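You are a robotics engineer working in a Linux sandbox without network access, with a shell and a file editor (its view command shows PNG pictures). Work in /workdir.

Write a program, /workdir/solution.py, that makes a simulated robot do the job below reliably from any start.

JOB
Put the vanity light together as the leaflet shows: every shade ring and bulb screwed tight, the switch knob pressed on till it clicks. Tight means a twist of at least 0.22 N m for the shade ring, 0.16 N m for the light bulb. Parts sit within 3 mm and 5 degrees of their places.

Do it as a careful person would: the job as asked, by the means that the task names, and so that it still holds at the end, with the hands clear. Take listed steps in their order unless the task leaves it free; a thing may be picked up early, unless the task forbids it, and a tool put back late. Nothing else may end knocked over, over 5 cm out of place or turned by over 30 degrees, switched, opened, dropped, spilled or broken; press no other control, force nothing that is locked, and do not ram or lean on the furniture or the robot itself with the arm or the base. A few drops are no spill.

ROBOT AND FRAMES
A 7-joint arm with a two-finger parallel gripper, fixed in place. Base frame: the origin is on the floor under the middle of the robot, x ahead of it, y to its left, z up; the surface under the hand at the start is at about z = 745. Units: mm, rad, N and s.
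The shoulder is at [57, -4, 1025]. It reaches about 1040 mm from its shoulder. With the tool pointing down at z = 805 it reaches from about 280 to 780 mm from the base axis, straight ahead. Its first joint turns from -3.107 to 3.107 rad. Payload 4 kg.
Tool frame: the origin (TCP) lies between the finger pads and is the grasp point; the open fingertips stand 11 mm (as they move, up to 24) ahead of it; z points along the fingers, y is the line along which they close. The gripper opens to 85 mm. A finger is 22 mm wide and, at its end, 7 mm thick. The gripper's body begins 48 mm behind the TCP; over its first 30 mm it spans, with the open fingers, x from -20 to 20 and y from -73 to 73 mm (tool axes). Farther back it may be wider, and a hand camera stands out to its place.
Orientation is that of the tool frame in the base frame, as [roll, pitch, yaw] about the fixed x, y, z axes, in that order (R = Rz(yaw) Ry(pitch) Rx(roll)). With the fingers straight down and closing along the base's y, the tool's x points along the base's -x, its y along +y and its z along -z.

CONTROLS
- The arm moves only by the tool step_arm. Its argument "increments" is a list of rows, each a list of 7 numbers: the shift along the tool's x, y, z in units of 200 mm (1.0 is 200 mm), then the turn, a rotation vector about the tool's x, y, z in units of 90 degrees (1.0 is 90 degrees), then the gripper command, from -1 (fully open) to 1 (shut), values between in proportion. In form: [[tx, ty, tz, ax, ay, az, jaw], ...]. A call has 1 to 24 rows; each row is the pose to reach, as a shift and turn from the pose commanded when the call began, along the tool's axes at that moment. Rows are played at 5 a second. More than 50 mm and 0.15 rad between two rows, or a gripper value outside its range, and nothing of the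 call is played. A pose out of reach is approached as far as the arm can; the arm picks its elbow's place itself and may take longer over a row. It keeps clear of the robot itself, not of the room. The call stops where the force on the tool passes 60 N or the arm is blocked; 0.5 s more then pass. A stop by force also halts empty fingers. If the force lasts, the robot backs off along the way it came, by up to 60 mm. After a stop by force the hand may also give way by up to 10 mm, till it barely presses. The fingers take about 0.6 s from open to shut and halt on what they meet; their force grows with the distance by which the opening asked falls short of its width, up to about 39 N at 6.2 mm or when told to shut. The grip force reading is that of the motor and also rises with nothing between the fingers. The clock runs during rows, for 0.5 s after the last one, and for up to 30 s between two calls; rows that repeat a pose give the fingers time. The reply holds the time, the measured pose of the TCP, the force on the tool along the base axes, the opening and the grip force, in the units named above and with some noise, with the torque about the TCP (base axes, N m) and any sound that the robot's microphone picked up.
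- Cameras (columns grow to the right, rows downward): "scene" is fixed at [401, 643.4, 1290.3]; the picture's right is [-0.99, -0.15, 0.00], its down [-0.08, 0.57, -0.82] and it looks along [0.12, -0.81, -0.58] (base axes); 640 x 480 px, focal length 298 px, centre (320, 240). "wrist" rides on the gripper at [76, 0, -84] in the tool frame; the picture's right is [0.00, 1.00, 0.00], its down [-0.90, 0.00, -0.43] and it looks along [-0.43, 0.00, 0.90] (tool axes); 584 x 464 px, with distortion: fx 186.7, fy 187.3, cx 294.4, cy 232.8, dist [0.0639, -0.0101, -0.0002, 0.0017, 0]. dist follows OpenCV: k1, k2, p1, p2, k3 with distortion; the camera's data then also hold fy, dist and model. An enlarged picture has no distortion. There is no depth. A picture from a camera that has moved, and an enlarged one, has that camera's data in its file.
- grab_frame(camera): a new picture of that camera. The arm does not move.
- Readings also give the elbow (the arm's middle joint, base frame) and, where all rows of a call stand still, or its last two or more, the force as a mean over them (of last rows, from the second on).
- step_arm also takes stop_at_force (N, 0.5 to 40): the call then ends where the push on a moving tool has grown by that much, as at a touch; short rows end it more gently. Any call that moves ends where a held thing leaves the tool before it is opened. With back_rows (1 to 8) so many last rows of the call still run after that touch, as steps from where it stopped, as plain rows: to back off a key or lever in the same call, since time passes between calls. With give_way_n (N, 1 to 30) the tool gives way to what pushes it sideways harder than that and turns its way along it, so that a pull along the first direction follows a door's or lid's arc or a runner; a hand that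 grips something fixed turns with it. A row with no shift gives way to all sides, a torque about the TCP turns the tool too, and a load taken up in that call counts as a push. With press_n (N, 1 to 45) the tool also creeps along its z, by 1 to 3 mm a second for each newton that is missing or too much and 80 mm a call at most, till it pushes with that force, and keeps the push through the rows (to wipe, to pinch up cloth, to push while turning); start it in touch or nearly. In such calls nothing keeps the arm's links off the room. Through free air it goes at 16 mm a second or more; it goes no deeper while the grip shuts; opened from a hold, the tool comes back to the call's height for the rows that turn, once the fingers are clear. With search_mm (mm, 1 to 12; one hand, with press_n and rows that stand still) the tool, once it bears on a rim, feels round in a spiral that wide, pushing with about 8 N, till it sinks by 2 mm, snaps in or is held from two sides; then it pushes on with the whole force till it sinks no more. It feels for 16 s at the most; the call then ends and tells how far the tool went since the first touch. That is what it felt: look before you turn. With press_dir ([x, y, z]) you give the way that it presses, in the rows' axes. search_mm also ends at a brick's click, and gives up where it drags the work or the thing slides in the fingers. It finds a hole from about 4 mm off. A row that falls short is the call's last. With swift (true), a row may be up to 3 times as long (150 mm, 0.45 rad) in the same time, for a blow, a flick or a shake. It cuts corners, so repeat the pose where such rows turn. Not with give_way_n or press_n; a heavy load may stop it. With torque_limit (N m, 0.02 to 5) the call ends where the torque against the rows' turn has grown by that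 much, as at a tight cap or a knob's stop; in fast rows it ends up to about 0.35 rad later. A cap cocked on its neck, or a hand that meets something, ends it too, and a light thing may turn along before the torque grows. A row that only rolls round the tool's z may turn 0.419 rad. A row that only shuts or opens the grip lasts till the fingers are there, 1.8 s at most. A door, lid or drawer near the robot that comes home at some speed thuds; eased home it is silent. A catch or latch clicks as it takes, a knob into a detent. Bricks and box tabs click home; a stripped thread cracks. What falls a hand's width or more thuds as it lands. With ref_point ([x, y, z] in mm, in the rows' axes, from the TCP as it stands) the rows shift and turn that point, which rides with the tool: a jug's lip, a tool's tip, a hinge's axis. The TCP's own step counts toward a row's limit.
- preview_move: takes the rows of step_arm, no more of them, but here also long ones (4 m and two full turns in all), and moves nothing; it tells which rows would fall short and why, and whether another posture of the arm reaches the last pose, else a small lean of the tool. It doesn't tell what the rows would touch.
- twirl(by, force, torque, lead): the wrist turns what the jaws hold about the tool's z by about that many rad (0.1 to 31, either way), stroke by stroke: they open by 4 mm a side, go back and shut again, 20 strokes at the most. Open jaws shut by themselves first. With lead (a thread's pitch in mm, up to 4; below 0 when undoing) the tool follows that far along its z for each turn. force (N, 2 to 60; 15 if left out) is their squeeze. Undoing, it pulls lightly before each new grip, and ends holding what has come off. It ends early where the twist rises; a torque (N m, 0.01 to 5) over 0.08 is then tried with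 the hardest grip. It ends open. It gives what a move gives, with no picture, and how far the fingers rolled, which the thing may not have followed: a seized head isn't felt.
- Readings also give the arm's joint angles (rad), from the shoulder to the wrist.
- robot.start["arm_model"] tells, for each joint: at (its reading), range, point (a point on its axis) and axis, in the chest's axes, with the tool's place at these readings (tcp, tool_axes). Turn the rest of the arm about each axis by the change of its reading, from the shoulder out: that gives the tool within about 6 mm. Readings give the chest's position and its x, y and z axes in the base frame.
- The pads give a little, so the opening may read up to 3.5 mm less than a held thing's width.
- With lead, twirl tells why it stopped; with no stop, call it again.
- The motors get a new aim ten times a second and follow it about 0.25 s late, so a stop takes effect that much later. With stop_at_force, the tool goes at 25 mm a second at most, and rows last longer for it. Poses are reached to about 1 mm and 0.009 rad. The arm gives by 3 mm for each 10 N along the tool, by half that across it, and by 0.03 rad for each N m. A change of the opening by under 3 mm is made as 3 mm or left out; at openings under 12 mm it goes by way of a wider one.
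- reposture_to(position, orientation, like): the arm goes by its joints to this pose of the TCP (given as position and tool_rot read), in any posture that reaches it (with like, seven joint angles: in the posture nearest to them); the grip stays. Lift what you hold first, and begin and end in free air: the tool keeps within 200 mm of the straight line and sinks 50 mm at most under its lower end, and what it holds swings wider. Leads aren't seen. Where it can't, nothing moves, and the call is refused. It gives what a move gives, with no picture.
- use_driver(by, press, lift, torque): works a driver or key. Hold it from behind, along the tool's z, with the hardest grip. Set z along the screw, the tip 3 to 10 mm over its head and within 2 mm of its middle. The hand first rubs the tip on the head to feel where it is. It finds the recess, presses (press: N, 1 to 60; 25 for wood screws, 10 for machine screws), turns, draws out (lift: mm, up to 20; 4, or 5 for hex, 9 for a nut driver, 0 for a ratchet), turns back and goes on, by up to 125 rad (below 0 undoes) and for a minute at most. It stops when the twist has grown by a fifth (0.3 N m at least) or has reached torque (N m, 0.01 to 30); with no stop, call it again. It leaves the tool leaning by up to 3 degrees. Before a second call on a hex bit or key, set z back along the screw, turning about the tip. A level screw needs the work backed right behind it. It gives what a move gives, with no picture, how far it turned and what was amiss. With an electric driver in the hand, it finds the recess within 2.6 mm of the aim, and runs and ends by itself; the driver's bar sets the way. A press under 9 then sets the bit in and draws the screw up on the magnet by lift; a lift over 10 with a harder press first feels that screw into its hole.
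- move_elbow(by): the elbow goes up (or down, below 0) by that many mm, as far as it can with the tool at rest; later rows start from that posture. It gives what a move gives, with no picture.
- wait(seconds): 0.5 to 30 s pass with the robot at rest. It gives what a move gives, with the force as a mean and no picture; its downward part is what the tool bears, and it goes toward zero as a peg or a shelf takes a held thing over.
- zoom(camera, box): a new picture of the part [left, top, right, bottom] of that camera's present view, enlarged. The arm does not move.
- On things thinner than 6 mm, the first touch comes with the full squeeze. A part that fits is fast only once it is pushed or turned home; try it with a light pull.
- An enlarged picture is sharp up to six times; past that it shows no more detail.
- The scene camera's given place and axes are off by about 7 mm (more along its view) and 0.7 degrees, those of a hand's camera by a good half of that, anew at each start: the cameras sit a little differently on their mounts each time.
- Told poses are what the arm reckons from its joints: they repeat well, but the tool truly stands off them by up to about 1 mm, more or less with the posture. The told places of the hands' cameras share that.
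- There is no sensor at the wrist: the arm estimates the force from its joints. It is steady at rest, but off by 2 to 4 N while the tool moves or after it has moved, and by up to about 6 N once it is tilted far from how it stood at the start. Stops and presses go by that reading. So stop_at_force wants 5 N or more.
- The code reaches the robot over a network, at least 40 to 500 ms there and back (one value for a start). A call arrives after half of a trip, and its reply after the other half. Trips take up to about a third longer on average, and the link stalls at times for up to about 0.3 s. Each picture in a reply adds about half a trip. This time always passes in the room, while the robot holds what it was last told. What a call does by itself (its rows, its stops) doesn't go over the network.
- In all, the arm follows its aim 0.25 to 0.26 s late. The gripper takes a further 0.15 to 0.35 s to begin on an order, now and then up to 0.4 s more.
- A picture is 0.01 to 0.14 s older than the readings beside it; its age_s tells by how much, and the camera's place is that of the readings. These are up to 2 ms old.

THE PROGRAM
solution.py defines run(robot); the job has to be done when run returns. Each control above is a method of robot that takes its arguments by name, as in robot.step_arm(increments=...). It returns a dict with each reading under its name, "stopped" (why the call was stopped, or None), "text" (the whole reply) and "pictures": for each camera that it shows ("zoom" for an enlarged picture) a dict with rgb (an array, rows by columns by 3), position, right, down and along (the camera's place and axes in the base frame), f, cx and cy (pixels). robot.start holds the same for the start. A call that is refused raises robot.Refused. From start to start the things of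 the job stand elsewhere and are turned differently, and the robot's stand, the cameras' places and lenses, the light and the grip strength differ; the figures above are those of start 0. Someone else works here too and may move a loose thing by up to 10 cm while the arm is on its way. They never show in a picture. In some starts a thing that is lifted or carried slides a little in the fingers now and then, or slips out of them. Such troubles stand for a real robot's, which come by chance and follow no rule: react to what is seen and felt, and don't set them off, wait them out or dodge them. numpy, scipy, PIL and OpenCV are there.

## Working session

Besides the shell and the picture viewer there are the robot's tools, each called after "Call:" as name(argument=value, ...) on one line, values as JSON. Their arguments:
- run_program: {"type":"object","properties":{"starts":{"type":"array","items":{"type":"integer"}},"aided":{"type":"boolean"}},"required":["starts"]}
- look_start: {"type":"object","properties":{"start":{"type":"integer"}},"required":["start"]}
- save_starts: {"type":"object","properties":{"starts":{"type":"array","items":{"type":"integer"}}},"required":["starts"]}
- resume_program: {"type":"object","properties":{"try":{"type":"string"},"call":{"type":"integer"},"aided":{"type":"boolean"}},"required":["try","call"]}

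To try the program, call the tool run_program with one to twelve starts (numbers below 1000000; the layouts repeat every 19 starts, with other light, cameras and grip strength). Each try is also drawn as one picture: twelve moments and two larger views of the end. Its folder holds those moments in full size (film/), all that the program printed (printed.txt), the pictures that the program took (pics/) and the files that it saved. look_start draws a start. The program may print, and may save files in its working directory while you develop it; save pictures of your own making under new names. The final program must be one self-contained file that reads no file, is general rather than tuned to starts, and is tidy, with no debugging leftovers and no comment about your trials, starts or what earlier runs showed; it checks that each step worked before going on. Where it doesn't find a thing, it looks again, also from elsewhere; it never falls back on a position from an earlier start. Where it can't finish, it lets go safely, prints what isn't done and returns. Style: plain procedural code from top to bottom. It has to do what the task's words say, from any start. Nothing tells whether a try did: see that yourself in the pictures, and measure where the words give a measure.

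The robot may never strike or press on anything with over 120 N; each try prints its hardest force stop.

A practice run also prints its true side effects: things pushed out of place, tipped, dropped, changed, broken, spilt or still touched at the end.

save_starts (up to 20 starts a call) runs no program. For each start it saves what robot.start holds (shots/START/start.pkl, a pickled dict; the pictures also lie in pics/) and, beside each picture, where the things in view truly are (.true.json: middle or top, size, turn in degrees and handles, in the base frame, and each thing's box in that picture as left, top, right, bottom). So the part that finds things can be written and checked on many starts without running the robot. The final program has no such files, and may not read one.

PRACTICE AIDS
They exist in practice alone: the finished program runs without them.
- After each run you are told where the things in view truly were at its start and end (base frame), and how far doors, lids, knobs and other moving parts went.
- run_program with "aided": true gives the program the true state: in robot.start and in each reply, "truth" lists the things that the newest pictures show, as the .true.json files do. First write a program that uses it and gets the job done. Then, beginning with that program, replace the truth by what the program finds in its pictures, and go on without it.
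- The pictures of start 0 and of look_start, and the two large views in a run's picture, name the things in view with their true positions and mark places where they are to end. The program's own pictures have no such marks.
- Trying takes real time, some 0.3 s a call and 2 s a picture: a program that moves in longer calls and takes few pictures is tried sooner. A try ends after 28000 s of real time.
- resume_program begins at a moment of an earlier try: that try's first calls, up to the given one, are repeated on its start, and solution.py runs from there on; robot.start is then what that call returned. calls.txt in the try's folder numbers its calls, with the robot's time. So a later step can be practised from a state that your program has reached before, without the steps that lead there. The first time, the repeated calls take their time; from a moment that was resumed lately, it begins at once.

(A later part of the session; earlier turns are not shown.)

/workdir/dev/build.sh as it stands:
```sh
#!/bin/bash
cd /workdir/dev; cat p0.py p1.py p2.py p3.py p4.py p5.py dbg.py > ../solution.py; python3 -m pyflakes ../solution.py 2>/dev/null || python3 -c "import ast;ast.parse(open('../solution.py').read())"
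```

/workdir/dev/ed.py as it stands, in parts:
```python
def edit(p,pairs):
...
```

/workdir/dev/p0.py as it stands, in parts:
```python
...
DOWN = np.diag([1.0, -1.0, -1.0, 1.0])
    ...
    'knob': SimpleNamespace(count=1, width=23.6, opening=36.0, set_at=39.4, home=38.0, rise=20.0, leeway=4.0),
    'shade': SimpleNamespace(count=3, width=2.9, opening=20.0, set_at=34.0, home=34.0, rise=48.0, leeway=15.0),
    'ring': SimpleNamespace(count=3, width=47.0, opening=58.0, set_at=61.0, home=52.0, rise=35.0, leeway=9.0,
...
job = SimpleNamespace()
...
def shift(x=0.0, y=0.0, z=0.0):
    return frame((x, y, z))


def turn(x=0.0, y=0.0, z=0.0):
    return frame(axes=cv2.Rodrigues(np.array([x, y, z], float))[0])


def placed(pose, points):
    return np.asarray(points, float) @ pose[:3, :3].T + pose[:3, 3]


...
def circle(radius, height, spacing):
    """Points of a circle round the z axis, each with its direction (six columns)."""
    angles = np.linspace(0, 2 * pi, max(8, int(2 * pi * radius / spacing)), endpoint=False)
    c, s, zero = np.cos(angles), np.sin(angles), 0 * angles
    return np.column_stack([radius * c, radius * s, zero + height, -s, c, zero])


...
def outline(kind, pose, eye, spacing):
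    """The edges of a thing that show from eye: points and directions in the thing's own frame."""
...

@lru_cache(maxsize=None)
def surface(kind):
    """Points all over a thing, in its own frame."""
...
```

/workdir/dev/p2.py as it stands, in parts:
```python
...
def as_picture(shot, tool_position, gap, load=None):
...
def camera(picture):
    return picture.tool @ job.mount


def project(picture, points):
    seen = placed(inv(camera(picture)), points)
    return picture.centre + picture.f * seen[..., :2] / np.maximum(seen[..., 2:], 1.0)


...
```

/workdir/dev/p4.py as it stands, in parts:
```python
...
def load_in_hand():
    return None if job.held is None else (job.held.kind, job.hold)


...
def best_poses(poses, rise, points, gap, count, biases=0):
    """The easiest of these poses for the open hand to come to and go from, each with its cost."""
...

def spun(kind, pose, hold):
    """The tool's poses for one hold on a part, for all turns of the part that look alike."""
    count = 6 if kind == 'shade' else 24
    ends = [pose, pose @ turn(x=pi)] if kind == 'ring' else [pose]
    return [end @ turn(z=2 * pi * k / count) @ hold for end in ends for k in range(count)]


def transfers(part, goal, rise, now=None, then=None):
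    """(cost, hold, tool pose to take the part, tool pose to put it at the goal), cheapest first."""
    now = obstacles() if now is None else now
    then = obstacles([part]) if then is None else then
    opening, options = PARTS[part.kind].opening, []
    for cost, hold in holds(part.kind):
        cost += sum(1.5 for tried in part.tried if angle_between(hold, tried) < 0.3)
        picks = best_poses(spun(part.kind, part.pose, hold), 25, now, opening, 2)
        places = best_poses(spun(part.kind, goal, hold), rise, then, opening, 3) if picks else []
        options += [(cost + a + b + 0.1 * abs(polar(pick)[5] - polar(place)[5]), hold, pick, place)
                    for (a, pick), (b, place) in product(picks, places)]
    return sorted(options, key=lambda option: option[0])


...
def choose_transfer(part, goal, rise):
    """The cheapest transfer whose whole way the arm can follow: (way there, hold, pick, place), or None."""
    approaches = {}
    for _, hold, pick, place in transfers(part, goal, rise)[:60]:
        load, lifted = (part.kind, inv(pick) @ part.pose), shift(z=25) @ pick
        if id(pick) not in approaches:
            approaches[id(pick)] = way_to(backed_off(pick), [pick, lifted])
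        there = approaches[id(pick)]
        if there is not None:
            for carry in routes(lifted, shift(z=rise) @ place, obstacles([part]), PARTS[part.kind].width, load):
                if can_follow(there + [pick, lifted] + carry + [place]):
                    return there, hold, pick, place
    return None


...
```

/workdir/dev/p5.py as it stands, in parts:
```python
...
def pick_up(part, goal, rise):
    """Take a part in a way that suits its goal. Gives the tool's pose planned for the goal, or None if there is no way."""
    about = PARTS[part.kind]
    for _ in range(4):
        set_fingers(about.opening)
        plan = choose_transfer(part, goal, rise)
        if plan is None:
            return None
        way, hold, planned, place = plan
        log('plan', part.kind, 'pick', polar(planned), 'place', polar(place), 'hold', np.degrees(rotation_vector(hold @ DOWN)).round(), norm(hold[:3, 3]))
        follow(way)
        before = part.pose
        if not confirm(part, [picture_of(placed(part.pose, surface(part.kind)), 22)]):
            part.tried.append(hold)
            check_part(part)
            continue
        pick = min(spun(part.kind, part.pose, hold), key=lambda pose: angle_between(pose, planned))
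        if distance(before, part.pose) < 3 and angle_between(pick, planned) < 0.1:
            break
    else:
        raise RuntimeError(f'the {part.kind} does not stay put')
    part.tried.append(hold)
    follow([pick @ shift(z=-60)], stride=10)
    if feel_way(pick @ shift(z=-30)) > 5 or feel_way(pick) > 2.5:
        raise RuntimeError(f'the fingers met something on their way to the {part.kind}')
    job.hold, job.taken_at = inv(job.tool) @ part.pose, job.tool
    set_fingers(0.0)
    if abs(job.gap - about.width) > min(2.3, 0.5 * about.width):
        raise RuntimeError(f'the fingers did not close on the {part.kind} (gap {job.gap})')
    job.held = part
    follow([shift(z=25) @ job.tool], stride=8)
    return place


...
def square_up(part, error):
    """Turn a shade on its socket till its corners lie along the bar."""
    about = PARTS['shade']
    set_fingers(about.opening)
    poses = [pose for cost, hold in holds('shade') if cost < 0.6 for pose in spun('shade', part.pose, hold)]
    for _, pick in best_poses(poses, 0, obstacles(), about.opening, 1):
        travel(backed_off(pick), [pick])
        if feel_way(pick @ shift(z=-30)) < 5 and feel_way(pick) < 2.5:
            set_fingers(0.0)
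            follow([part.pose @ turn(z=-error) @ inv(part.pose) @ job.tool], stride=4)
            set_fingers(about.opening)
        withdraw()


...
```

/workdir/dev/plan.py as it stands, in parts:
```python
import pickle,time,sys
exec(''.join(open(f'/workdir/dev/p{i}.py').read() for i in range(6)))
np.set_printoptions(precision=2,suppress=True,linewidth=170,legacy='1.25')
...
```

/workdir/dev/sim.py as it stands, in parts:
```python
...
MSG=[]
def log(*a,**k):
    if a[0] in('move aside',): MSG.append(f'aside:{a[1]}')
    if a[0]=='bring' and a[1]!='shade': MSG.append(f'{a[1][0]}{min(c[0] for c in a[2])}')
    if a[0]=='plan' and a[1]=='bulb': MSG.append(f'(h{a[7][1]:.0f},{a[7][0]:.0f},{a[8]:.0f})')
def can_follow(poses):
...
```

```bash
cd /workdir/dev; cat ed.py; cat > e_.py <<'EOF'
from ed import edit
edit('p4.py',[
(('@lru_cache(maxsize=None)\ndef holds(kind):','def spun(kind'),'''def shade_hold(lean, flip, skew):
    """The tool on a shade's wall: leaning along the wall, and skewed from it toward the outside."""
    wall = shift(0, 65.5, 60) @ turn(x=radians(-20))
    return wall @ shift(-6 * round(lean), 0, -18) @ turn(x=-skew) @ turn(y=lean) @ DOWN @ turn(z=flip) @ shift(z=-10)


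@lru_cache(maxsize=None)
def holds(kind):
    """The ways to hold a part: (cost, the tool's pose in the part's frame before the fingers shut, and after)."""
    if kind == 'shade':
        return [(abs(lean) + 3 * skew + 0.8 * (skew > 0), shade_hold(lean, flip, skew), shade_hold(lean, flip, 0))
                for lean in radians([0, 15, -15, 30, -30]) for flip in (0, pi) for skew in radians([0, 12, 22])]
    if kind == 'bulb':
        # Leaning below 0, the globe hides the bulb's base from the camera. Shallow holds clear the holder's top.
        ways = [(2.0 * (lean < 0) + 2 * abs(skew) + 1.2 * (depth > 6), turn(y=lean) @ turn(x=skew) @ DOWN @ shift(z=-depth))
                for lean in radians([0, *range(9, 85, 10), *range(-29, -85, -10)])
                for skew in radians([0, 16, -16]) for depth in (6, 14.5)]
        ways += [(depth - 14, turn(z=roll) @ turn(y=lean) @ DOWN @ shift(z=-depth))
                 for lean in radians([78, -78]) for roll in radians([0, 5, 10]) for depth in (17, 19, 20.7)]
    else:
        height, depth = {'knob': (7, 11), 'ring': (7, 12.5)}[kind]
        ways = [(1.5 * abs(lean), shift(z=height) @ turn(y=lean) @ DOWN @ shift(z=-depth))
                for lean in radians([0, 5, -5, 12, -12, 20, -20, 30, -30, 45, -45, 60, -60])]
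        ways += [(2.5, shift(z=2) @ turn(y=lean) @ DOWN @ shift(aside, 0, -18.5))
                 for lean in radians([45, -45]) for aside in (-5, 5)]
    return [(cost, hold, hold) for cost, hold in ways]


'''),
('''    """(cost, hold, tool pose to take the part, tool pose to put it at the goal), cheapest first."""''',
 '''    """(cost, hold, hold once shut, tool pose to take the part, tool pose to put it at the goal), cheapest first."""'''),
('for cost, hold in holds(part.kind):','for cost, hold, shut in holds(part.kind):'),
('best_poses(spun(part.kind, goal, hold), rise','best_poses(spun(part.kind, goal, shut), rise'),
('[5]), hold, pick, place)','[5]), hold, shut, pick, place)'),
('(way there, hold, pick, place), or None','(way there, hold, shut, pick, place), or None'),
('for _, hold, pick, place in transfers','for _, hold, shut, pick, place in transfers'),
('load, lifted = (part.kind, inv(pick) @ part.pose), shift(z=25) @ pick','load, lifted = (part.kind, inv(shut)), shift(z=25) @ pick'),
('return there, hold, pick, place','return there, hold, shut, pick, place'),
])
edit('p5.py',[
('way, hold, planned, place = plan','way, hold, shut, planned, place = plan'),
('job.hold, job.taken_at = inv(job.tool) @ part.pose, job.tool','job.hold, job.taken_at = inv(job.tool) @ pick @ inv(shut), job.tool'),
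("for cost, hold in holds('shade') if","for cost, hold, _ in holds('shade') if"),
])
edit('p0.py',[('width=2.9, opening=20.0','width=2.9, opening=26.0')])
edit('sim.py',[('20:2.9','26:2.9'),("if a[0]=='plan' and a[1]=='bulb'","if a[0]=='plan' and a[1]=='shade': MSG.append(f'(s{a[3][1]:.0f},{np.degrees(norm(a[3][3:5])):.0f})')\n    if a[0]=='plan' and a[1]=='bulb'")])
EOF
python3 e_.py; (OMP_NUM_THREADS=1 python3 sim.py 1 9 10 12 13 > /tmp/a.txt &  OMP_NUM_THREADS=1 python3 sim.py 7 8 16 18 > /tmp/b.txt; wait); cat /tmp/a.txt /tmp/b.txt
```

```text
def edit(p,pairs):
    p='/workdir/dev/'+p; s=open(p).read()
    for a,b in pairs:
        if isinstance(a,tuple):
            i=s.index(a[0]); j=s.index(a[1],i) if a[1] else len(s); s=s[:i]+b+s[j:]
        else:
            assert s.count(a)==1,(p,a,s.count(a)); s=s.replace(a,b)
    open(p,'w').write(s)
1 15s k0.2 (s750,20) (s482,20) (s888,35) r0.3 r0.4 r0.3 b3.3 (h39,0,6) b5.9 (h69,0,15) b7.3 aside:bulb (h78,-7,17) b2.9 (h59,0,6)
9 11s k0.3 (s474,20) (s753,20) (s922,42) r0.3 r0.6 r0.3 b2.8 (h59,0,6) lean1.8 b4.2 (h69,0,6) b5.0 (h49,0,14)
10 17s k0.2 (s745,20) (s473,20) (s893,42) r0.3 r0.3 r0.3 b0.7 (h0,0,6) b2.8 (h49,0,6) b5.8 (h-39,0,14)
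12 18s k0.2 (s487,20) (s787,20) (s894,42) r0.3 r0.3 r0.3 b0.7 (h0,0,6) b2.5 (h49,0,6) b7.3 aside:bulb (h79,0,15) b2.8 (h59,0,6)
13 13s k2.5 (s664,20) (s573,20) (s881,32) r0.3 r0.3 r0.4 b2.8 (h49,0,6) b3.3 (h39,0,6) b4.0 (h-29,0,6)
7 15s k1.4 aside:bulb (h59,0,14) aside:bulb (h78,-3,19) (s666,20) (s616,20) (s858,32) r0.3 r0.6 r1.3 b2.4 (h39,0,6) b2.9 (h59,0,6) b3.1 (h39,0,6)
8 15s k0.7 aside:bulb (h78,0,21) (s729,20) (s563,20) (s450,20) r0.3 r0.3 r0.3 b2.4 (h49,0,6) b3.4 (h59,0,6) b4.1 (h39,-15,6)
16 16s k0.2 aside:bulb (h79,0,15) (s404,20) (s724,20) (s887,35) r0.3 r0.3 r0.3 b2.6 (h49,0,6) b4.2 (h69,0,6) b9.9 aside:bulb (h78,-3,19) b2.8 (h59,0,6)
18 14s k0.2 aside:bulb (h79,0,15) (s373,20) (s708,20) (s815,20) r0.3 r0.3 r0.3 b2.7 (h59,0,6) b2.8 (h49,0,6) b5.0 (h79,0,6)
```

```bash
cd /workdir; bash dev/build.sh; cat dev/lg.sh
```

```text
#!/bin/bash
# lg.sh RUNDIR [from] [to] : compact log
awk -v a=${2:-0} -v b=${3:-99999} '{n=substr($1,2)+0; if(n>=a&&n<=b) print}' /workdir/runs/$1/log.txt | sed 's/  */ /g; s/the force on the tool changed by as much as was asked.*None \[/touch [/; s/the twist at the wrist rose to the torque asked for/TIGHT/; s/array//g' | cut -c1-210 | uniq
```

Call:
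run_program(starts=[44,45,46,66,48,49,50,51,52,53,54,55], aided=true)

```text
start 44: the program ran to its end; ended at 1394 s after 471 calls; force stops 0; side effects: none; picture: runs/022_start44/film.png
truly, at the start (base frame, mm): lamp bar middle [683.0, 186.0, 781.0], turned -90.0 degrees; glass shade middle [674.0, 622.0, 775.0], turned -113.0 degrees; glass shade middle [483.0, 521.0, 775.0], turned -88.0 degrees; glass shade middle [472.0, -208.0, 775.0], turned 111.0 degrees; shade ring middle [570.0, 382.0, 760.0], turned -65.0 degrees; light bulb middle [711.0, -161.0, 765.0], turned 112.0 degrees; shade ring middle [524.0, 300.0, 760.0], turned -81.0 degrees; light bulb middle [438.0, 364.0, 765.0], turned 160.0 degrees; shade ring middle [495.0, 191.0, 760.0], turned -175.0 degrees; light bulb middle [441.0, 92.0, 765.0], turned 8.0 degrees; switch knob middle [577.0, -29.0, 756.0], turned 96.0 degrees; bulb holder middle [510.0, 40.0, 756.0], turned -90.0 degrees
truly, at the end (base frame, mm): lamp bar middle [683.0, 187.0, 781.0], turned -90.0 degrees; glass shade middle [683.0, 187.0, 809.0], turned -149.0 degrees; glass shade middle [681.0, 347.0, 809.0], turned -89.0 degrees; glass shade middle [684.0, 28.0, 809.0], turned 151.0 degrees; shade ring middle [684.0, 27.0, 797.0], turned -108.0 degrees; light bulb middle [684.0, 27.0, 835.0], turned 111.0 degrees; shade ring middle [681.0, 347.0, 797.0], turned -74.0 degrees; light bulb middle [681.0, 347.0, 835.0], turned -174.0 degrees; shade ring middle [683.0, 187.0, 797.0], turned 154.0 degrees; light bulb middle [683.0, 187.0, 835.0], turned 104.0 degrees; switch knob middle [685.0, -65.0, 783.0], turned 96.0 degrees; bulb holder middle [510.0, 40.0, 756.0], turned -90.0 degrees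; leaflet middle [902.0, 83.0, 878.0], turned -95.0 degrees
Trouble: the sockets cannot be made out.
The vanity light is assembled.

start 45: the program ran to its end; ended at 1322 s after 639 calls; force stops 0; side effects: none; picture: runs/022_start45/film.png
truly, at the start (base frame, mm): lamp bar middle [715.0, 120.0, 781.0], turned -90.0 degrees; glass shade middle [781.0, 570.0, 775.0], turned -150.0 degrees; glass shade middle [561.0, 451.0, 775.0], turned 95.0 degrees; glass shade middle [713.0, -271.0, 775.0], turned 78.0 degrees; shade ring middle [604.0, 284.0, 760.0], turned 88.0 degrees; light bulb middle [615.0, -24.0, 765.0], turned -107.0 degrees; shade ring middle [518.0, 294.0, 760.0], turned -76.0 degrees; light bulb middle [597.0, 183.0, 765.0], turned 19.0 degrees; shade ring middle [505.0, 156.0, 760.0], turned 29.0 degrees; light bulb middle [480.0, -97.0, 765.0], turned -172.0 degrees; switch knob middle [813.0, 117.0, 756.0], turned 114.0 degrees; bulb holder middle [560.0, -10.0, 756.0], turned -90.0 degrees
truly, at the end (base frame, mm): lamp bar middle [714.0, 120.0, 781.0], turned -90.0 degrees; glass shade middle [714.0, 121.0, 809.0], turned 151.0 degrees; glass shade middle [714.0, 280.0, 809.0], turned 90.0 degrees; glass shade middle [715.0, -41.0, 809.0], turned 90.0 degrees; shade ring middle [714.0, 280.0, 827.0], turned 75.0 degrees; light bulb middle [584.0, 215.0, 765.0], turned 22.0 degrees; shade ring middle [713.0, 280.0, 797.0], turned -75.0 degrees; light bulb middle [911.0, -87.0, 765.0], turned -7.0 degrees; shade ring middle [714.0, 120.0, 797.0], turned 29.0 degrees; light bulb middle [480.0, -97.0, 765.0], turned -172.0 degrees; switch knob middle [715.0, -132.0, 783.0], turned 100.0 degrees
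Trouble: the ring is not home.
Trouble: the ring is not home.
Trouble: the ring is not home.
Trouble: the ring did not stay on the lamp.
Trouble: the ring does not go on.
Trouble: no clear way for the arm.
Trouble: no clear way for the arm.
Trouble: a ring is not where it was.
Not done: ring, ring, bulb, bulb, bulb.

start 46: the program ran to its end; ended at 2021 s after 823 calls; force stops 0; side effects: none; picture: runs/022_start46/film.png
truly, at the start (base frame, mm): lamp bar middle [620.0, 47.0, 781.0], turned -91.0 degrees; glass shade middle [698.0, 453.0, 775.0], turned -23.0 degrees; glass shade middle [473.0, 434.0, 775.0], turned -171.0 degrees; glass shade middle [448.0, -288.0, 775.0], turned -13.0 degrees; shade ring middle [465.0, 260.0, 760.0], turned -99.0 degrees; light bulb middle [395.0, 182.0, 765.0], turned 130.0 degrees; shade ring middle [510.0, 153.0, 760.0], turned -80.0 degrees; light bulb middle [516.0, -94.0, 765.0], turned -73.0 degrees; shade ring middle [353.0, -122.0, 760.0], turned -164.0 degrees; light bulb middle [435.0, 100.0, 765.0], turned 1.0 degrees; switch knob middle [714.0, -313.0, 756.0], turned -102.0 degrees; bulb holder middle [460.0, -60.0, 756.0], turned -90.0 degrees
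truly, at the end (base frame, mm): lamp bar middle [620.0, 47.0, 781.0], turned -91.0 degrees; glass shade middle [622.0, 207.0, 809.0], turned -31.0 degrees; glass shade middle [620.0, 47.0, 809.0], turned 149.0 degrees; glass shade middle [618.0, -113.0, 809.0], turned 30.0 degrees; shade ring middle [620.0, 47.0, 797.0], turned -140.0 degrees; light bulb middle [395.0, 182.0, 765.0], turned 130.0 degrees; shade ring middle [622.0, 207.0, 797.0], turned -91.0 degrees; shade ring middle [618.0, -113.0, 797.0], turned -175.0 degrees; light bulb middle [435.0, 100.0, 765.0], turned 1.0 degrees; switch knob middle [617.0, -205.0, 783.0], turned -103.0 degrees; bulb holder middle [460.0, -60.0, 756.0], turned -90.0 degrees
Trouble: the ring is not home.
Trouble: the ring did not stay on the lamp.
Trouble: the ring is not home.
Trouble: the ring did not stay on the lamp.
Trouble: the ring is not home.
Trouble: the ring did not stay on the lamp.
Trouble: the ring did not stay on the lamp.
Trouble: a ring is not where it was.
Trouble: a ring is not where it was.
Trouble: a ring is not where it was.
Trouble: the ring does not stay put.
Trouble: the ring does not stay put.
Not done: ring, bulb, bulb, bulb.

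start 66: the program ran to its end; ended at 929 s after 428 calls; force stops 0; side effects: none; picture: runs/022_start66/film.png
truly, at the start (base frame, mm): lamp bar middle [694.0, 207.0, 781.0], turned -87.0 degrees; glass shade middle [793.0, 663.0, 775.0], turned 145.0 degrees; glass shade middle [537.0, 661.0, 775.0], turned -141.0 degrees; glass shade middle [522.0, -169.0, 775.0], turned -180.0 degrees; shade ring middle [565.0, 469.0, 760.0], turned -158.0 degrees; light bulb middle [455.0, 462.0, 765.0], turned 15.0 degrees; shade ring middle [467.0, 323.0, 760.0], turned -86.0 degrees; light bulb middle [497.0, 233.0, 765.0], turned -99.0 degrees; shade ring middle [423.0, 108.0, 760.0], turned 4.0 degrees; light bulb middle [663.0, -153.0, 765.0], turned 139.0 degrees; switch knob middle [574.0, 14.0, 756.0], turned 100.0 degrees; bulb holder middle [510.0, 90.0, 756.0], turned -90.0 degrees
truly, at the end (base frame, mm): lamp bar middle [694.0, 208.0, 781.0], turned -87.0 degrees; glass shade middle [694.0, 208.0, 809.0], turned 93.0 degrees; glass shade middle [685.0, 368.0, 809.0], turned -147.0 degrees; glass shade middle [702.0, 47.0, 809.0], turned -147.0 degrees; shade ring middle [565.0, 469.0, 760.0], turned -158.0 degrees; light bulb middle [455.0, 462.0, 765.0], turned 15.0 degrees; shade ring middle [467.0, 323.0, 760.0], turned -86.0 degrees; light bulb middle [497.0, 233.0, 765.0], turned -99.0 degrees; shade ring middle [703.0, 48.0, 797.0], turned -35.0 degrees; light bulb middle [663.0, -153.0, 765.0], turned 139.0 degrees; switch knob middle [708.0, -44.0, 783.0], turned 85.0 degrees; bulb holder middle [510.0, 90.0, 756.0], turned -90.0 degrees
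Trouble: the ring did not stay on the lamp.
Trouble: the ring is not home.
Trouble: the ring did not stay on the lamp.
Trouble: the ring is not home.
Not done: ring, ring, ring, bulb, bulb, bulb.

start 48: the program ran to its end; ended at 1446 s after 501 calls; force stops 0; side effects: none; picture: runs/022_start48/film.png
truly, at the start (base frame, mm): lamp bar middle [615.0, 220.0, 781.0], turned -90.0 degrees; glass shade middle [805.0, 596.0, 775.0], turned -16.0 degrees; glass shade middle [526.0, 645.0, 775.0], turned -76.0 degrees; glass shade middle [480.0, -184.0, 775.0], turned 85.0 degrees; shade ring middle [492.0, 387.0, 760.0], turned -53.0 degrees; light bulb middle [486.0, 159.0, 790.0], turned -96.0 degrees; shade ring middle [413.0, 307.0, 760.0], turned -100.0 degrees; light bulb middle [390.0, -3.0, 765.0], turned 49.0 degrees; shade ring middle [503.0, 284.0, 760.0], turned -148.0 degrees; light bulb middle [732.0, -90.0, 765.0], turned -28.0 degrees; switch knob middle [393.0, 61.0, 756.0], turned -143.0 degrees; bulb holder middle [477.0, 85.0, 756.0], turned -96.0 degrees; leaflet middle [890.0, 163.0, 878.0], turned -82.0 degrees
truly, at the end (base frame, mm): lamp bar middle [614.0, 220.0, 781.0], turned -90.0 degrees; glass shade middle [614.0, 221.0, 809.0], turned -30.0 degrees; glass shade middle [614.0, 381.0, 809.0], turned -89.0 degrees; glass shade middle [614.0, 61.0, 809.0], turned 90.0 degrees; shade ring middle [615.0, 380.0, 797.0], turned -52.0 degrees; light bulb middle [614.0, 220.0, 835.0], turned -89.0 degrees; shade ring middle [614.0, 220.0, 797.0], turned -145.0 degrees; light bulb middle [615.0, 380.0, 835.0], turned 117.0 degrees; shade ring middle [614.0, 60.0, 797.0], turned -178.0 degrees; light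 bulb middle [614.0, 60.0, 835.0], turned -52.0 degrees; switch knob middle [613.0, -32.0, 783.0], turned -153.0 degrees; bulb holder middle [477.0, 85.0, 756.0], turned -96.0 degrees
Trouble: the ring is not home.
The vanity light is assembled.

start 49: the program ran to its end; ended at 1446 s after 465 calls; force stops 0; side effects: none; picture: runs/022_start49/film.png
truly, at the start (base frame, mm): lamp bar middle [492.0, 378.0, 781.0], turned -45.0 degrees; glass shade middle [439.0, 751.0, 775.0], turned -175.0 degrees; glass shade middle [194.0, 643.0, 775.0], turned 152.0 degrees; glass shade middle [652.0, -13.0, 775.0], turned -62.0 degrees; shade ring middle [451.0, 107.0, 760.0], turned 133.0 degrees; light bulb middle [360.0, 196.0, 765.0], turned -102.0 degrees; shade ring middle [214.0, 360.0, 760.0], turned -63.0 degrees; light bulb middle [482.0, 193.0, 790.0], turned -40.0 degrees; shade ring middle [322.0, 316.0, 760.0], turned 41.0 degrees; light bulb middle [811.0, 163.0, 765.0], turned -97.0 degrees; switch knob middle [745.0, 272.0, 756.0], turned 60.0 degrees; bulb holder middle [482.0, 193.0, 756.0], turned -40.0 degrees
truly, at the end (base frame, mm): lamp bar middle [491.0, 378.0, 781.0], turned -45.0 degrees; glass shade middle [493.0, 377.0, 809.0], turned 135.0 degrees; glass shade middle [378.0, 491.0, 809.0], turned 136.0 degrees; glass shade middle [605.0, 264.0, 809.0], turned -45.0 degrees; shade ring middle [604.0, 265.0, 797.0], turned 109.0 degrees; light bulb middle [378.0, 491.0, 835.0], turned -40.0 degrees; shade ring middle [378.0, 491.0, 797.0], turned -70.0 degrees; light bulb middle [604.0, 265.0, 835.0], turned -45.0 degrees; shade ring middle [491.0, 378.0, 797.0], turned 26.0 degrees; light bulb middle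 [491.0, 378.0, 835.0], turned -59.0 degrees; bulb holder middle [482.0, 193.0, 756.0], turned -40.0 degrees
Trouble: the place for the bulb cannot be made out.
The vanity light is assembled.

start 50: the program ran to its end; ended at 1386 s after 488 calls; force stops 0; side effects: none; picture: runs/022_start50/film.png
truly, at the start (base frame, mm): lamp bar middle [565.0, 270.0, 781.0], turned -90.0 degrees; glass shade middle [732.0, 686.0, 775.0], turned 4.0 degrees; glass shade middle [477.0, 737.0, 775.0], turned 9.0 degrees; glass shade middle [534.0, -134.0, 775.0], turned -127.0 degrees; shade ring middle [451.0, 521.0, 760.0], turned 145.0 degrees; light bulb middle [347.0, 212.0, 765.0], turned -33.0 degrees; shade ring middle [372.0, 431.0, 760.0], turned 140.0 degrees; light bulb middle [410.0, 140.0, 790.0], turned -90.0 degrees; shade ring middle [381.0, 327.0, 760.0], turned 133.0 degrees; light bulb middle [788.0, 33.0, 765.0], turned 97.0 degrees; switch knob middle [472.0, 141.0, 756.0], turned 61.0 degrees; bulb holder middle [410.0, 140.0, 756.0], turned -90.0 degrees
truly, at the end (base frame, mm): lamp bar middle [565.0, 270.0, 781.0], turned -90.0 degrees; glass shade middle [565.0, 270.0, 809.0], turned -30.0 degrees; glass shade middle [565.0, 429.0, 809.0], turned -30.0 degrees; glass shade middle [565.0, 111.0, 809.0], turned -90.0 degrees; shade ring middle [565.0, 110.0, 797.0], turned 86.0 degrees; light bulb middle [565.0, 430.0, 835.0], turned 162.0 degrees; shade ring middle [565.0, 430.0, 797.0], turned 122.0 degrees; light bulb middle [565.0, 110.0, 835.0], turned -104.0 degrees; shade ring middle [565.0, 270.0, 797.0], turned 91.0 degrees; light bulb middle [565.0, 270.0, 835.0], turned 122.0 degrees; switch knob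 middle [564.0, 18.0, 783.0], turned 47.0 degrees; bulb holder middle [410.0, 140.0, 756.0], turned -90.0 degrees; leaflet middle [800.0, 325.0, 878.0], turned -91.0 degrees
The vanity light is assembled.

start 51: the program ran to its end; ended at 1999 s after 859 calls; force stops 0; side effects: bar bulb0 on the floor; picture: runs/022_start51/film.png
truly, at the start (base frame, mm): lamp bar middle [659.0, 120.0, 781.0], turned -90.0 degrees; glass shade middle [871.0, 478.0, 775.0], turned 9.0 degrees; glass shade middle [535.0, 527.0, 775.0], turned 59.0 degrees; glass shade middle [531.0, -299.0, 775.0], turned -103.0 degrees; shade ring middle [517.0, 173.0, 760.0], turned 93.0 degrees; light bulb middle [400.0, -91.0, 762.0], turned 177.0 degrees; shade ring middle [464.0, 248.0, 760.0], turned 10.0 degrees; light bulb middle [586.0, -167.0, 765.0], turned -62.0 degrees; shade ring middle [764.0, 52.0, 760.0], turned -175.0 degrees; light bulb middle [417.0, 36.0, 765.0], turned -154.0 degrees; switch knob middle [848.0, -151.0, 756.0], turned 29.0 degrees; bulb holder middle [510.0, -10.0, 756.0], turned -90.0 degrees
truly, at the end (base frame, mm): lamp bar middle [658.0, 120.0, 781.0], turned -90.0 degrees; glass shade middle [659.0, 121.0, 809.0], turned -30.0 degrees; glass shade middle [659.0, 280.0, 809.0], turned 30.0 degrees; glass shade middle [659.0, -39.0, 809.0], turned -90.0 degrees; shade ring middle [658.0, 120.0, 797.0], turned 68.0 degrees; light bulb middle [275.0, -39.0, 25.0], turned 30.0 degrees; shade ring middle [659.0, 280.0, 797.0], turned 8.0 degrees; light bulb middle [658.0, -40.0, 835.0], turned -79.0 degrees; shade ring middle [658.0, -40.0, 797.0], turned 169.0 degrees; light bulb middle [658.0, 120.0, 835.0], turned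 -116.0 degrees; switch knob middle [658.0, -132.0, 783.0], turned 37.0 degrees; bulb holder middle [510.0, -10.0, 756.0], turned -90.0 degrees
Trouble: the bulb does not go on.
Trouble: the bulb slipped out of the fingers.
Trouble: a bulb is not where it was.
Not done: bulb.

start 52: the program ran to its end; ended at 1734 s after 535 calls; force stops 0; side effects: none; picture: runs/022_start52/film.png
truly, at the start (base frame, mm): lamp bar middle [615.0, 220.0, 781.0], turned -90.0 degrees; glass shade middle [643.0, 672.0, 775.0], turned -86.0 degrees; glass shade middle [449.0, 617.0, 775.0], turned 82.0 degrees; glass shade middle [461.0, -156.0, 775.0], turned 177.0 degrees; shade ring middle [492.0, 389.0, 760.0], turned -25.0 degrees; light bulb middle [740.0, 185.0, 765.0], turned 65.0 degrees; shade ring middle [413.0, 410.0, 760.0], turned -149.0 degrees; light bulb middle [433.0, 192.0, 790.0], turned -105.0 degrees; shade ring middle [472.0, -23.0, 760.0], turned 51.0 degrees; light bulb middle [685.0, -106.0, 765.0], turned 126.0 degrees; switch knob middle [671.0, -189.0, 756.0], turned -118.0 degrees; bulb holder middle [433.0, 192.0, 756.0], turned -105.0 degrees
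truly, at the end (base frame, mm): lamp bar middle [615.0, 221.0, 781.0], turned -90.0 degrees; glass shade middle [614.0, 220.0, 809.0], turned -150.0 degrees; glass shade middle [616.0, 381.0, 809.0], turned 90.0 degrees; glass shade middle [615.0, 60.0, 809.0], turned -150.0 degrees; shade ring middle [615.0, 381.0, 797.0], turned -29.0 degrees; light bulb middle [615.0, 381.0, 835.0], turned 145.0 degrees; shade ring middle [615.0, 221.0, 797.0], turned 163.0 degrees; light bulb middle [615.0, 221.0, 835.0], turned -102.0 degrees; shade ring middle [615.0, 61.0, 797.0], turned 55.0 degrees; light bulb middle [615.0, 61.0, 835.0], turned -137.0 degrees; switch knob middle [615.0, -31.0, 783.0], turned -103.0 degrees; bulb holder middle [433.0, 192.0, 756.0], turned -105.0 degrees
Trouble: the ring is not home.
Trouble: the ring is not home.
Trouble: the ring is not home.
Trouble: the place for the bulb cannot be made out.
The vanity light is assembled.

start 53: the program ran to its end; ended at 1557 s after 462 calls; force stops 0; side effects: none; picture: runs/022_start53/film.png
truly, at the start (base frame, mm): lamp bar middle [615.0, 170.0, 781.0], turned -90.0 degrees; glass shade middle [726.0, 642.0, 775.0], turned 143.0 degrees; glass shade middle [470.0, 454.0, 775.0], turned -82.0 degrees; glass shade middle [419.0, -167.0, 775.0], turned -92.0 degrees; shade ring middle [484.0, 262.0, 760.0], turned 47.0 degrees; light bulb middle [713.0, 185.0, 765.0], turned 161.0 degrees; shade ring middle [384.0, 115.0, 760.0], turned -56.0 degrees; light bulb middle [728.0, -149.0, 765.0], turned 173.0 degrees; shade ring middle [387.0, -3.0, 760.0], turned -120.0 degrees; light bulb middle [489.0, 3.0, 790.0], turned -91.0 degrees; switch knob middle [624.0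, -178.0, 756.0], turned -171.0 degrees; bulb holder middle [489.0, 78.0, 756.0], turned -91.0 degrees
truly, at the end (base frame, mm): lamp bar middle [615.0, 170.0, 781.0], turned -90.0 degrees; glass shade middle [616.0, 170.0, 809.0], turned 90.0 degrees; glass shade middle [616.0, 330.0, 809.0], turned -90.0 degrees; glass shade middle [615.0, 11.0, 809.0], turned -90.0 degrees; shade ring middle [615.0, 330.0, 797.0], turned 17.0 degrees; light bulb middle [615.0, 330.0, 835.0], turned -139.0 degrees; shade ring middle [615.0, 170.0, 797.0], turned -64.0 degrees; light bulb middle [615.0, 170.0, 835.0], turned -104.0 degrees; shade ring middle [615.0, 10.0, 797.0], turned -134.0 degrees; light bulb middle [615.0, 10.0, 835.0], turned -89.0 degrees; switch knob middle [615.0, -82.0, 783.0], turned -156.0 degrees; bulb holder middle [489.0, 78.0, 756.0], turned -91.0 degrees; leaflet middle [906.0, 136.0, 878.0], turned -87.0 degrees
The vanity light is assembled.

start 54: the program ran to its end; ended at 1407 s after 478 calls; force stops 0; side effects: none; picture: runs/022_start54/film.png
truly, at the start (base frame, mm): lamp bar middle [565.0, 170.0, 781.0], turned -90.0 degrees; glass shade middle [794.0, 601.0, 775.0], turned 29.0 degrees; glass shade middle [527.0, 597.0, 775.0], turned -103.0 degrees; glass shade middle [375.0, -191.0, 775.0], turned 58.0 degrees; shade ring middle [418.0, 432.0, 760.0], turned 89.0 degrees; light bulb middle [357.0, 27.0, 765.0], turned 35.0 degrees; shade ring middle [433.0, 240.0, 760.0], turned -5.0 degrees; light bulb middle [690.0, 145.0, 765.0], turned -12.0 degrees; shade ring middle [405.0, 360.0, 760.0], turned 82.0 degrees; light bulb middle [776.0, -50.0, 765.0], turned -41.0 degrees; switch knob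 middle [672.0, -273.0, 756.0], turned 101.0 degrees; bulb holder middle [410.0, 40.0, 756.0], turned -90.0 degrees
truly, at the end (base frame, mm): lamp bar middle [565.0, 170.0, 781.0], turned -90.0 degrees; glass shade middle [565.0, 170.0, 809.0], turned -30.0 degrees; glass shade middle [565.0, 331.0, 809.0], turned -150.0 degrees; glass shade middle [565.0, 10.0, 809.0], turned 90.0 degrees; shade ring middle [565.0, 170.0, 797.0], turned 44.0 degrees; light bulb middle [565.0, 330.0, 835.0], turned 113.0 degrees; shade ring middle [565.0, 10.0, 797.0], turned -34.0 degrees; light bulb middle [565.0, 10.0, 835.0], turned 106.0 degrees; shade ring middle [565.0, 330.0, 797.0], turned 80.0 degrees; light bulb middle [565.0, 170.0, 835.0], turned 151.0 degrees; switch knob middle [565.0, -82.0, 783.0], turned 116.0 degrees; bulb holder middle [410.0, 40.0, 756.0], turned -90.0 degrees; leaflet middle [825.0, 266.0, 878.0], turned -93.0 degrees
The vanity light is assembled.

start 55: the program ran to its end; ended at 1226 s after 604 calls; force stops 0; side effects: none; picture: runs/022_start55/film.png
truly, at the start (base frame, mm): lamp bar middle [657.0, 129.0, 781.0], turned -85.0 degrees; glass shade middle [809.0, 507.0, 775.0], turned -2.0 degrees; glass shade middle [566.0, 571.0, 775.0], turned 79.0 degrees; glass shade middle [442.0, -251.0, 775.0], turned 153.0 degrees; shade ring middle [428.0, 419.0, 760.0], turned 148.0 degrees; light bulb middle [384.0, -46.0, 765.0], turned -18.0 degrees; shade ring middle [511.0, 419.0, 760.0], turned -109.0 degrees; light bulb middle [341.0, 80.0, 762.0], turned -149.0 degrees; shade ring middle [518.0, 173.0, 760.0], turned 30.0 degrees; light bulb middle [435.0, 315.0, 765.0], turned -176.0 degrees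; switch knob middle [630.0, -287.0, 756.0], turned 28.0 degrees
truly, at the end (base frame, mm): lamp bar middle [656.0, 129.0, 781.0], turned -85.0 degrees; glass shade middle [657.0, 129.0, 809.0], turned -25.0 degrees; glass shade middle [643.0, 288.0, 809.0], turned 35.0 degrees; glass shade middle [672.0, -30.0, 809.0], turned 155.0 degrees; shade ring middle [642.0, 288.0, 797.0], turned 110.0 degrees; light bulb middle [384.0, -46.0, 765.0], turned -18.0 degrees; shade ring middle [498.0, 354.0, 760.0], turned -109.0 degrees; light bulb middle [341.0, 80.0, 762.0], turned -149.0 degrees; shade ring middle [656.0, 129.0, 797.0], turned 4.0 degrees; light bulb middle [435.0, 315.0, 765.0], turned -176.0 degrees; switch knob middle [679.0, -122.0, 783.0], turned 43.0 degrees
Trouble: the ring is not home.
Trouble: the ring did not stay on the lamp.
Trouble: the fingers did not close on the ring (gap 0.0).
Trouble: a ring is not where it was.
Not done: ring, ring, bulb, bulb, bulb.
```

```bash
cd /workdir; grep -h "end; real" runs/022_*/log.txt; for s in 45 46 66 55 52 48; do echo == $s; grep -h "inspect ring" runs/022_start$s/log.txt | cut -c1-150 | head -12; done
```

```text
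[471 1394s] end; real 1578 cpu 48
[639 1322s] end; real 1429 cpu 203
[823 2021s] end; real 2061 cpu 339
[501 1446s] end; real 1613 cpu 51
[465 1446s] end; real 1651 cpu 54
[488 1386s] end; real 1559 cpu 52
[859 1999s] end; real 1989 cpu 104
[535 1734s] end; real 1905 cpu 50
[462 1556s] end; real 1665 cpu 49
[478 1407s] end; real 1569 cpu 50
[604 1226s] end; real 1203 cpu 151
[428 929s] end; real 907 cpu 181
== 45
[251 419s] inspect ring 0.56 [-0.37  0.42  9.18] [ 0.44  0.9  -0.06] | true-est [-0.3 -1.4  0.8] tilt 0 est 1
[264 541s] inspect ring 0.5 [1.23 0.23 1.08] [ 0.86 -1.56  0.8 ] | true-est [-0.1  0.2 -0.1] tilt 0 est 2
[269 546s] inspect ring 0.5 [ 0.19 -0.09 -0.48] [ 0.43 -1.27  0.04] | true-est [ 0.2 -0.8  1.4] tilt 0 est 1
[280 573s] inspect ring 0.54 [ 0.14  0.11 -0.25] [ 0.32 -1.14  0.02] | true-est [-0.  -0.9  1.2] tilt 0 est 1
[309 616s] inspect ring 0.56 [-0.08  0.35  9.39] [ 0.66  0.25 -0.03] | true-est [ 0.  -1.   0.6] tilt 0 est 1
[322 744s] inspect ring 0.46 [ 0.27  0.11 -0.94] [ 1.02 -0.61 -0.17] | true-est [ 0.2 -0.6  1.9] tilt 0 est 1
[327 749s] inspect ring 0.52 [ 0.17  0.08 -0.62] [ 0.96 -0.44 -0.17] | true-est [ 0.3 -0.7  1.6] tilt 0 est 1
[338 775s] inspect ring 0.48 [-0.21  1.14  2.4 ] [0.83 0.2  1.95] | true-est [-0.8 -1.1 -1.4] tilt 0 est 1
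[343 781s] inspect ring 0.49 [ 0.4  -0.   -0.77] [ 0.98 -0.7  -0.11] | true-est [ 0.4 -0.5  1.7] tilt 0 est 1
[349 788s] inspect ring 0.45 [ 0.31  0.15 -0.52] [ 0.89  0.04 -0.06] | true-est [ 0.2 -0.8  1.5] tilt 0 est 1
[354 793s] inspect ring 0.47 [ 0.14 -0.   -0.67] [ 0.8  -0.1  -0.19] | true-est [ 0.3 -1.   1.6] tilt 0 est 1
== 46
[220 386s] inspect ring 0.58 [-0.14  0.12  9.06] [ 0.01  0.79 -0.04] | true-est [0.2 0.5 0.7] tilt 0 est 1
[235 582s] inspect ring 0.46 [0.03 0.3  1.82] [ 0.49 -0.17 -0.01] | true-est [ 0.   0.7 -1.1] tilt 0 est 1
[240 588s] inspect ring 0.48 [-0.03 -0.04 -0.29] [ 0.76 -0.28 -0.07] | true-est [0.4 0.6 1.1] tilt 0 est 1
[246 596s] inspect ring 0.48 [-0.08  1.08  1.85] [ 0.66 -0.28  2.67] | true-est [-0.3  0.3 -1.1] tilt 0 est 1
[251 602s] inspect ring 0.47 [0.23 1.12 0.38] [ 0.92 -0.24  0.16] | true-est [-0.3  0.6  0.4] tilt 0 est 1
[282 672s] inspect ring 0.54 [ 0.36  0.26 -0.81] [ 0.99 -0.21 -0.13] | true-est [0.2 0.5 1.6] tilt 0 est 1
[285 674s] inspect ring 0.49 [ 0.49  0.21 -0.33] [ 1.06 -0.25 -0.19] | true-est [0.2 0.6 1.1] tilt 0 est 1
[293 684s] inspect ring 0.5 [-0.    1.2   1.97] [ 0.94 -0.21  0.64] | true-est [-0.4  0.1 -1.2] tilt 0 est 1
[305 754s] inspect ring 0.49 [ 0.19  0.25 -1.  ] [ 0.5   0.26 -0.02] | true-est [0.6 0.3 1.8] tilt 0 est 1
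[310 761s] inspect ring 0.46 [0.28 1.14 0.27] [ 0.97 -0.1  -0.01] | true-est [-0.3  0.4  0.5] tilt 0 est 1
[316 769s] inspect ring 0.44 [0.45 1.26 0.47] [ 0.72 -0.41 -0.11] | true-est [-0.4  0.5  0.3] tilt 0 est 1
[321 774s] inspect ring 0.51 [ 0.49  0.43 -0.76] [ 1.08 -0.3  -0.17] | true-est [0.4 0.6 1.5] tilt 0 est 1
== 66
[204 353s] inspect ring 0.44 [-0.45 -2.54  1.11] [ 0.72 -1.76 -0.2 ] | true-est [3.  0.2 9.1] tilt 0 est 2
[210 362s] inspect ring 0.49 [0.05 0.21 8.58] [ 0.98 -0.15  0.  ] | true-est [0.3 0.5 1.6] tilt 0 est 1
[215 367s] inspect ring 0.51 [-0.05  0.25  8.47] [ 1.05 -0.11  0.02] | true-est [0.3 0.4 1.7] tilt 0 est 1
[218 369s] inspect ring 0.55 [-0.02  1.03  9.79] [ 1.08  0.26 -1.4 ] | true-est [-0.5  0.4  0.4] tilt 0 est 1
[231 499s] inspect ring 0.47 [ 0.02 -1.07 -1.93] [-0.55 -1.71 -0.  ] | true-est [1.6 0.6 3.1] tilt 0 est 2
[236 505s] inspect ring 0.48 [-0.17  0.2  -0.48] [ 0.86 -0.53 -0.18] | true-est [0.4 0.3 1.7] tilt 0 est 1
[242 513s] inspect ring 0.47 [-0.32  1.34  3.36] [ 0.15 -0.12 -0.09] | true-est [-0.9  0.2 -2.2] tilt 0 est 0
[247 519s] inspect ring 0.48 [-0.09  0.97  0.84] [ 0.49 -0.38  5.89] | true-est [-0.5  0.4  0.4] tilt 0 est 1
[278 588s] inspect ring 0.45 [ 0.18 -0.32 -0.59] [ 0.78 -0.65  0.05] | true-est [0.5 0.5 1.8] tilt 0 est 1
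[311 665s] inspect ring 0.48 [ 0.16 -0.03 -0.29] [ 0.73 -0.12 -0.02] | true-est [0.3 0.6 1.5] tilt 0 est 1
[344 742s] inspect ring 0.47 [0.08 0.55 0.03] [ 0.76 -0.4  -1.  ] | true-est [-0.   0.1  1.2] tilt 0 est 1
[377 814s] inspect ring 0.43 [0.04 0.97 2.18] [0.71 0.2  1.97] | true-est [-1.   0.1 -1. ] tilt 0 est 1
== 55
[236 387s] inspect ring 0.57 [0.28 0.29 8.74] [ 0.59 -0.68 -0.02] | true-est [-1.1 -0.  -0.3] tilt 0 est 1
[249 518s] inspect ring 0.46 [-0.06  0.69  0.31] [ 1.02  0.18 -0.03] | true-est [-1.5 -0.4 -0.9] tilt 0 est 1
[254 524s] inspect ring 0.46 [ 0.16  0.3  -0.89] [ 1.1  -0.4  -0.02] | true-est [-1.1 -0.1  0.3] tilt 0 est 1
[260 530s] inspect ring 0.44 [ 0.21 -0.01 -0.63] [ 0.89 -0.42 -0.1 ] | true-est [-1.2  0.1  0.1] tilt 0 est 1
[265 536s] inspect ring 0.46 [ 0.06  0.06 -0.44] [ 1.18 -0.3  -0.05] | true-est [-1.3 -0.1 -0.1] tilt 0 est 1
[326 651s] inspect ring 0.63 [0.07 0.46 9.13] [0.98 0.16 0.02] | true-est [-1.3 -0.8 -0.7] tilt 0 est 1
[339 782s] inspect ring 0.52 [ 0.   -1.02 -1.78] [ 0.15  0.34 -0.02] | true-est [ 0.2 -0.7  1.2] tilt 0 est 0
== 52
[203 364s] inspect ring 0.56 [-0.12  0.43  9.15] [ 0.75  0.69 -0.05] | true-est [ 0.  -0.4  0.5] tilt 0 est 1
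[217 533s] inspect ring 0.53 [ 0.01  0.21 -0.41] [0.95 0.52 0.02] | true-est [ 0.2 -0.3  1.1] tilt 0 est 1
[246 580s] inspect ring 0.56 [-0.42  0.19  9.45] [ 0.64  1.01 -0.07] | true-est [ 0.  -0.9  0.2] tilt 0 est 1
[261 788s] inspect ring 0.48 [-0.15 -0.29 -0.61] [-0.18 -1.24 -0.32] | true-est [ 0.5 -0.6  1.3] tilt 0 est 1
[266 794s] inspect ring 0.46 [ 0.01 -0.3  -0.59] [-0.21 -1.15 -0.02] | true-est [ 0.5 -0.4  1.2] tilt 0 est 1
[272 803s] inspect ring 0.51 [ 0.26  0.27 -0.78] [ 0.96 -0.52 -0.02] | true-est [ 0.4 -0.3  1.4] tilt 0 est 1
[284 848s] inspect ring 0.41 [1.29 1.08 1.21] [ 0.55 -0.72  5.21] | true-est [-0.5  0.7 -0.6] tilt 0 est 1
[289 855s] inspect ring 0.44 [1.28 0.92 0.92] [ 0.13 -1.09  2.26] | true-est [-0.3  0.7 -0.3] tilt 0 est 1
[295 865s] inspect ring 0.53 [0.14 0.25 1.16] [ 0.41 -0.3   0.01] | true-est [ 0.2 -0.4 -0.5] tilt 0 est 1
[307 912s] inspect ring 0.47 [1.42 1.08 1.21] [ 0.04 -1.24  1.84] | true-est [-0.6  0.9 -0.6] tilt 0 est 1
[312 918s] inspect ring 0.45 [0.85 0.94 1.2 ] [ 0.34 -0.95  0.52] | true-est [-0.5  0.3 -0.6] tilt 0 est 1
[318 928s] inspect ring 0.51 [ 0.49  0.18 -0.45] [ 1.08 -0.48 -0.11] | true-est [ 0.5 -0.3  1.1] tilt 0 est 1
== 48
[241 389s] inspect ring 0.61 [-0.26  0.53  9.04] [ 0.8   0.83 -0.05] | true-est [-0.5 -0.4  0.4] tilt 0 est 1
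[254 518s] inspect ring 0.5 [-0.29  1.32  2.55] [ 0.59 -0.37  1.92] | true-est [-1.3 -0.5 -2.1] tilt 0 est 1
[283 561s] inspect ring 0.65 [-0.17 -1.14  8.11] [-0.55  1.07 -0.07] | true-est [ 0.5 -0.4  1.3] tilt 0 est 1
[296 690s] inspect ring 0.46 [0.09 0.13 0.19] [ 1.14 -0.4   0.09] | true-est [-0.7 -0.2  0.2] tilt 0 est 1
[301 696s] inspect ring 0.49 [-0.03  0.   -0.07] [ 1.02 -0.62  0.07] | true-est [-0.6 -0.3  0.5] tilt 0 est 1
[307 702s] inspect ring 0.53 [ 0.47 -0.2  -0.46] [ 1.17 -0.07 -0.11] | true-est [-0.4 -0.4  0.9] tilt 0 est 1
[318 729s] inspect ring 0.52 [ 0.54  0.13 -0.05] [ 0.92 -0.38  0.08] | true-est [-0.7 -0.3  0.5] tilt 0 est 1
[347 772s] inspect ring 0.5 [-1.95 -3.83 -1.35] [ 0.86 -0.94  0.02] | true-est [ 4.  -2.2 10.8] tilt 0 est 1
[353 780s] inspect ring 0.6 [-0.48 -2.01  9.76] [ 0.86 -0.4   0.13] | true-est [-0.2 -0.4 -0.3] tilt 0 est 1
[366 903s] inspect ring 0.5 [ 0.06 -2.31  0.41] [ 0.37 -0.72  0.04] | true-est [ 0.1  0.1 -0. ] tilt 0 est 1
```

```bash
cd /workdir; cat > dev/rp.py <<'EOF'
# replay helper: load a dumped zoom picture with the job's state
import pickle,glob,time,sys,re
exec(''.join(open(f'/workdir/dev/p{i}.py').read() for i in range(6)))
np.set_printoptions(precision=2,suppress=True,linewidth=170,legacy='1.25')
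def log(*a,**k): pass
NM={'knob': 'switch knob', 'shade': 'glass shade', 'ring': 'shade ring', 'bulb': 'light bulb', 'globe': 'light bulb'}
def load(path,hide_load=False):
    d=pickle.load(open(path,'rb')); vars(job).update(d['job']); s=dict(d['shot']); s['rgb']=cv2.imdecode(s['rgb'],1)
    p=as_picture(s,job.tool[:3,3],job.gap,load_in_hand() if hide_load else None); p.rgb=s['rgb']; p.truth=d['truth']; p.stack=d['stack']; p.path=path
    return p
_IDX={}
def dumps(pattern,fn):
    out=[]
    for d in sorted(glob.glob(f'/workdir/runs/{pattern}')):
        for l in open(d+'/trace.txt'):
            w=l.split()
            if len(w)>3 and w[2]=='zoom' and fn in w[3]: out.append(f'{d}/z{int(w[0]):03d}.pkl')
    return out
def true_centre(p,kind,near):
    ts=[t for t in p.truth if t['name']==NM[kind]]
    return min(ts,key=lambda t:norm(np.array(t['centre'])-near)) if ts else None
def draw(p,items=(),txt='',scale=1):
    im=p.rgb.copy()
    for kind,pose,*c in items:
        for u in project(p,placed(pose,outline(kind,pose,camera(p)[:3,3],2.)[:,:3])): cv2.circle(im,tuple(int(round(v)) for v in np.clip(u,-999,999)),1,c[0] if c else (255,0,0),-1)
    cv2.putText(im,txt or p.path[-16:-4],(5,20),0,.6,(0,255,0),2)
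    return cv2.resize(im,None,fx=scale,fy=scale,interpolation=cv2.INTER_AREA)
def sheet(ims,cols,out='/workdir/v/a.jpg'):
    h,w=ims[0].shape[:2]; ims=[cv2.resize(i,(w,h)) for i in ims]; ims+=[np.zeros_like(ims[0])]*(-len(ims)%cols)
    cv2.imwrite(out,np.vstack([np.hstack(ims[i:i+cols]) for i in range(0,len(ims),cols)])[...,::-1])
EOF
cd dev; cat > y5.py <<'EOF'
exec(open('/workdir/dev/rp.py').read())
ims=[]
for r,c in ((45,251),(45,322),(66,204),(46,235),(52,284),(48,347)):
    p=load(f'/workdir/runs/022_start{r}/z{c}.pkl'); ims.append(draw(p,scale=.85))
sheet(ims,3)
EOF
python3 y5.py; du -sh /workdir/runs; df -h /workdir | tail -1
```

```text
2.2G	/workdir/runs
/dev/vda        252G  4.0G   78G   5% /
```

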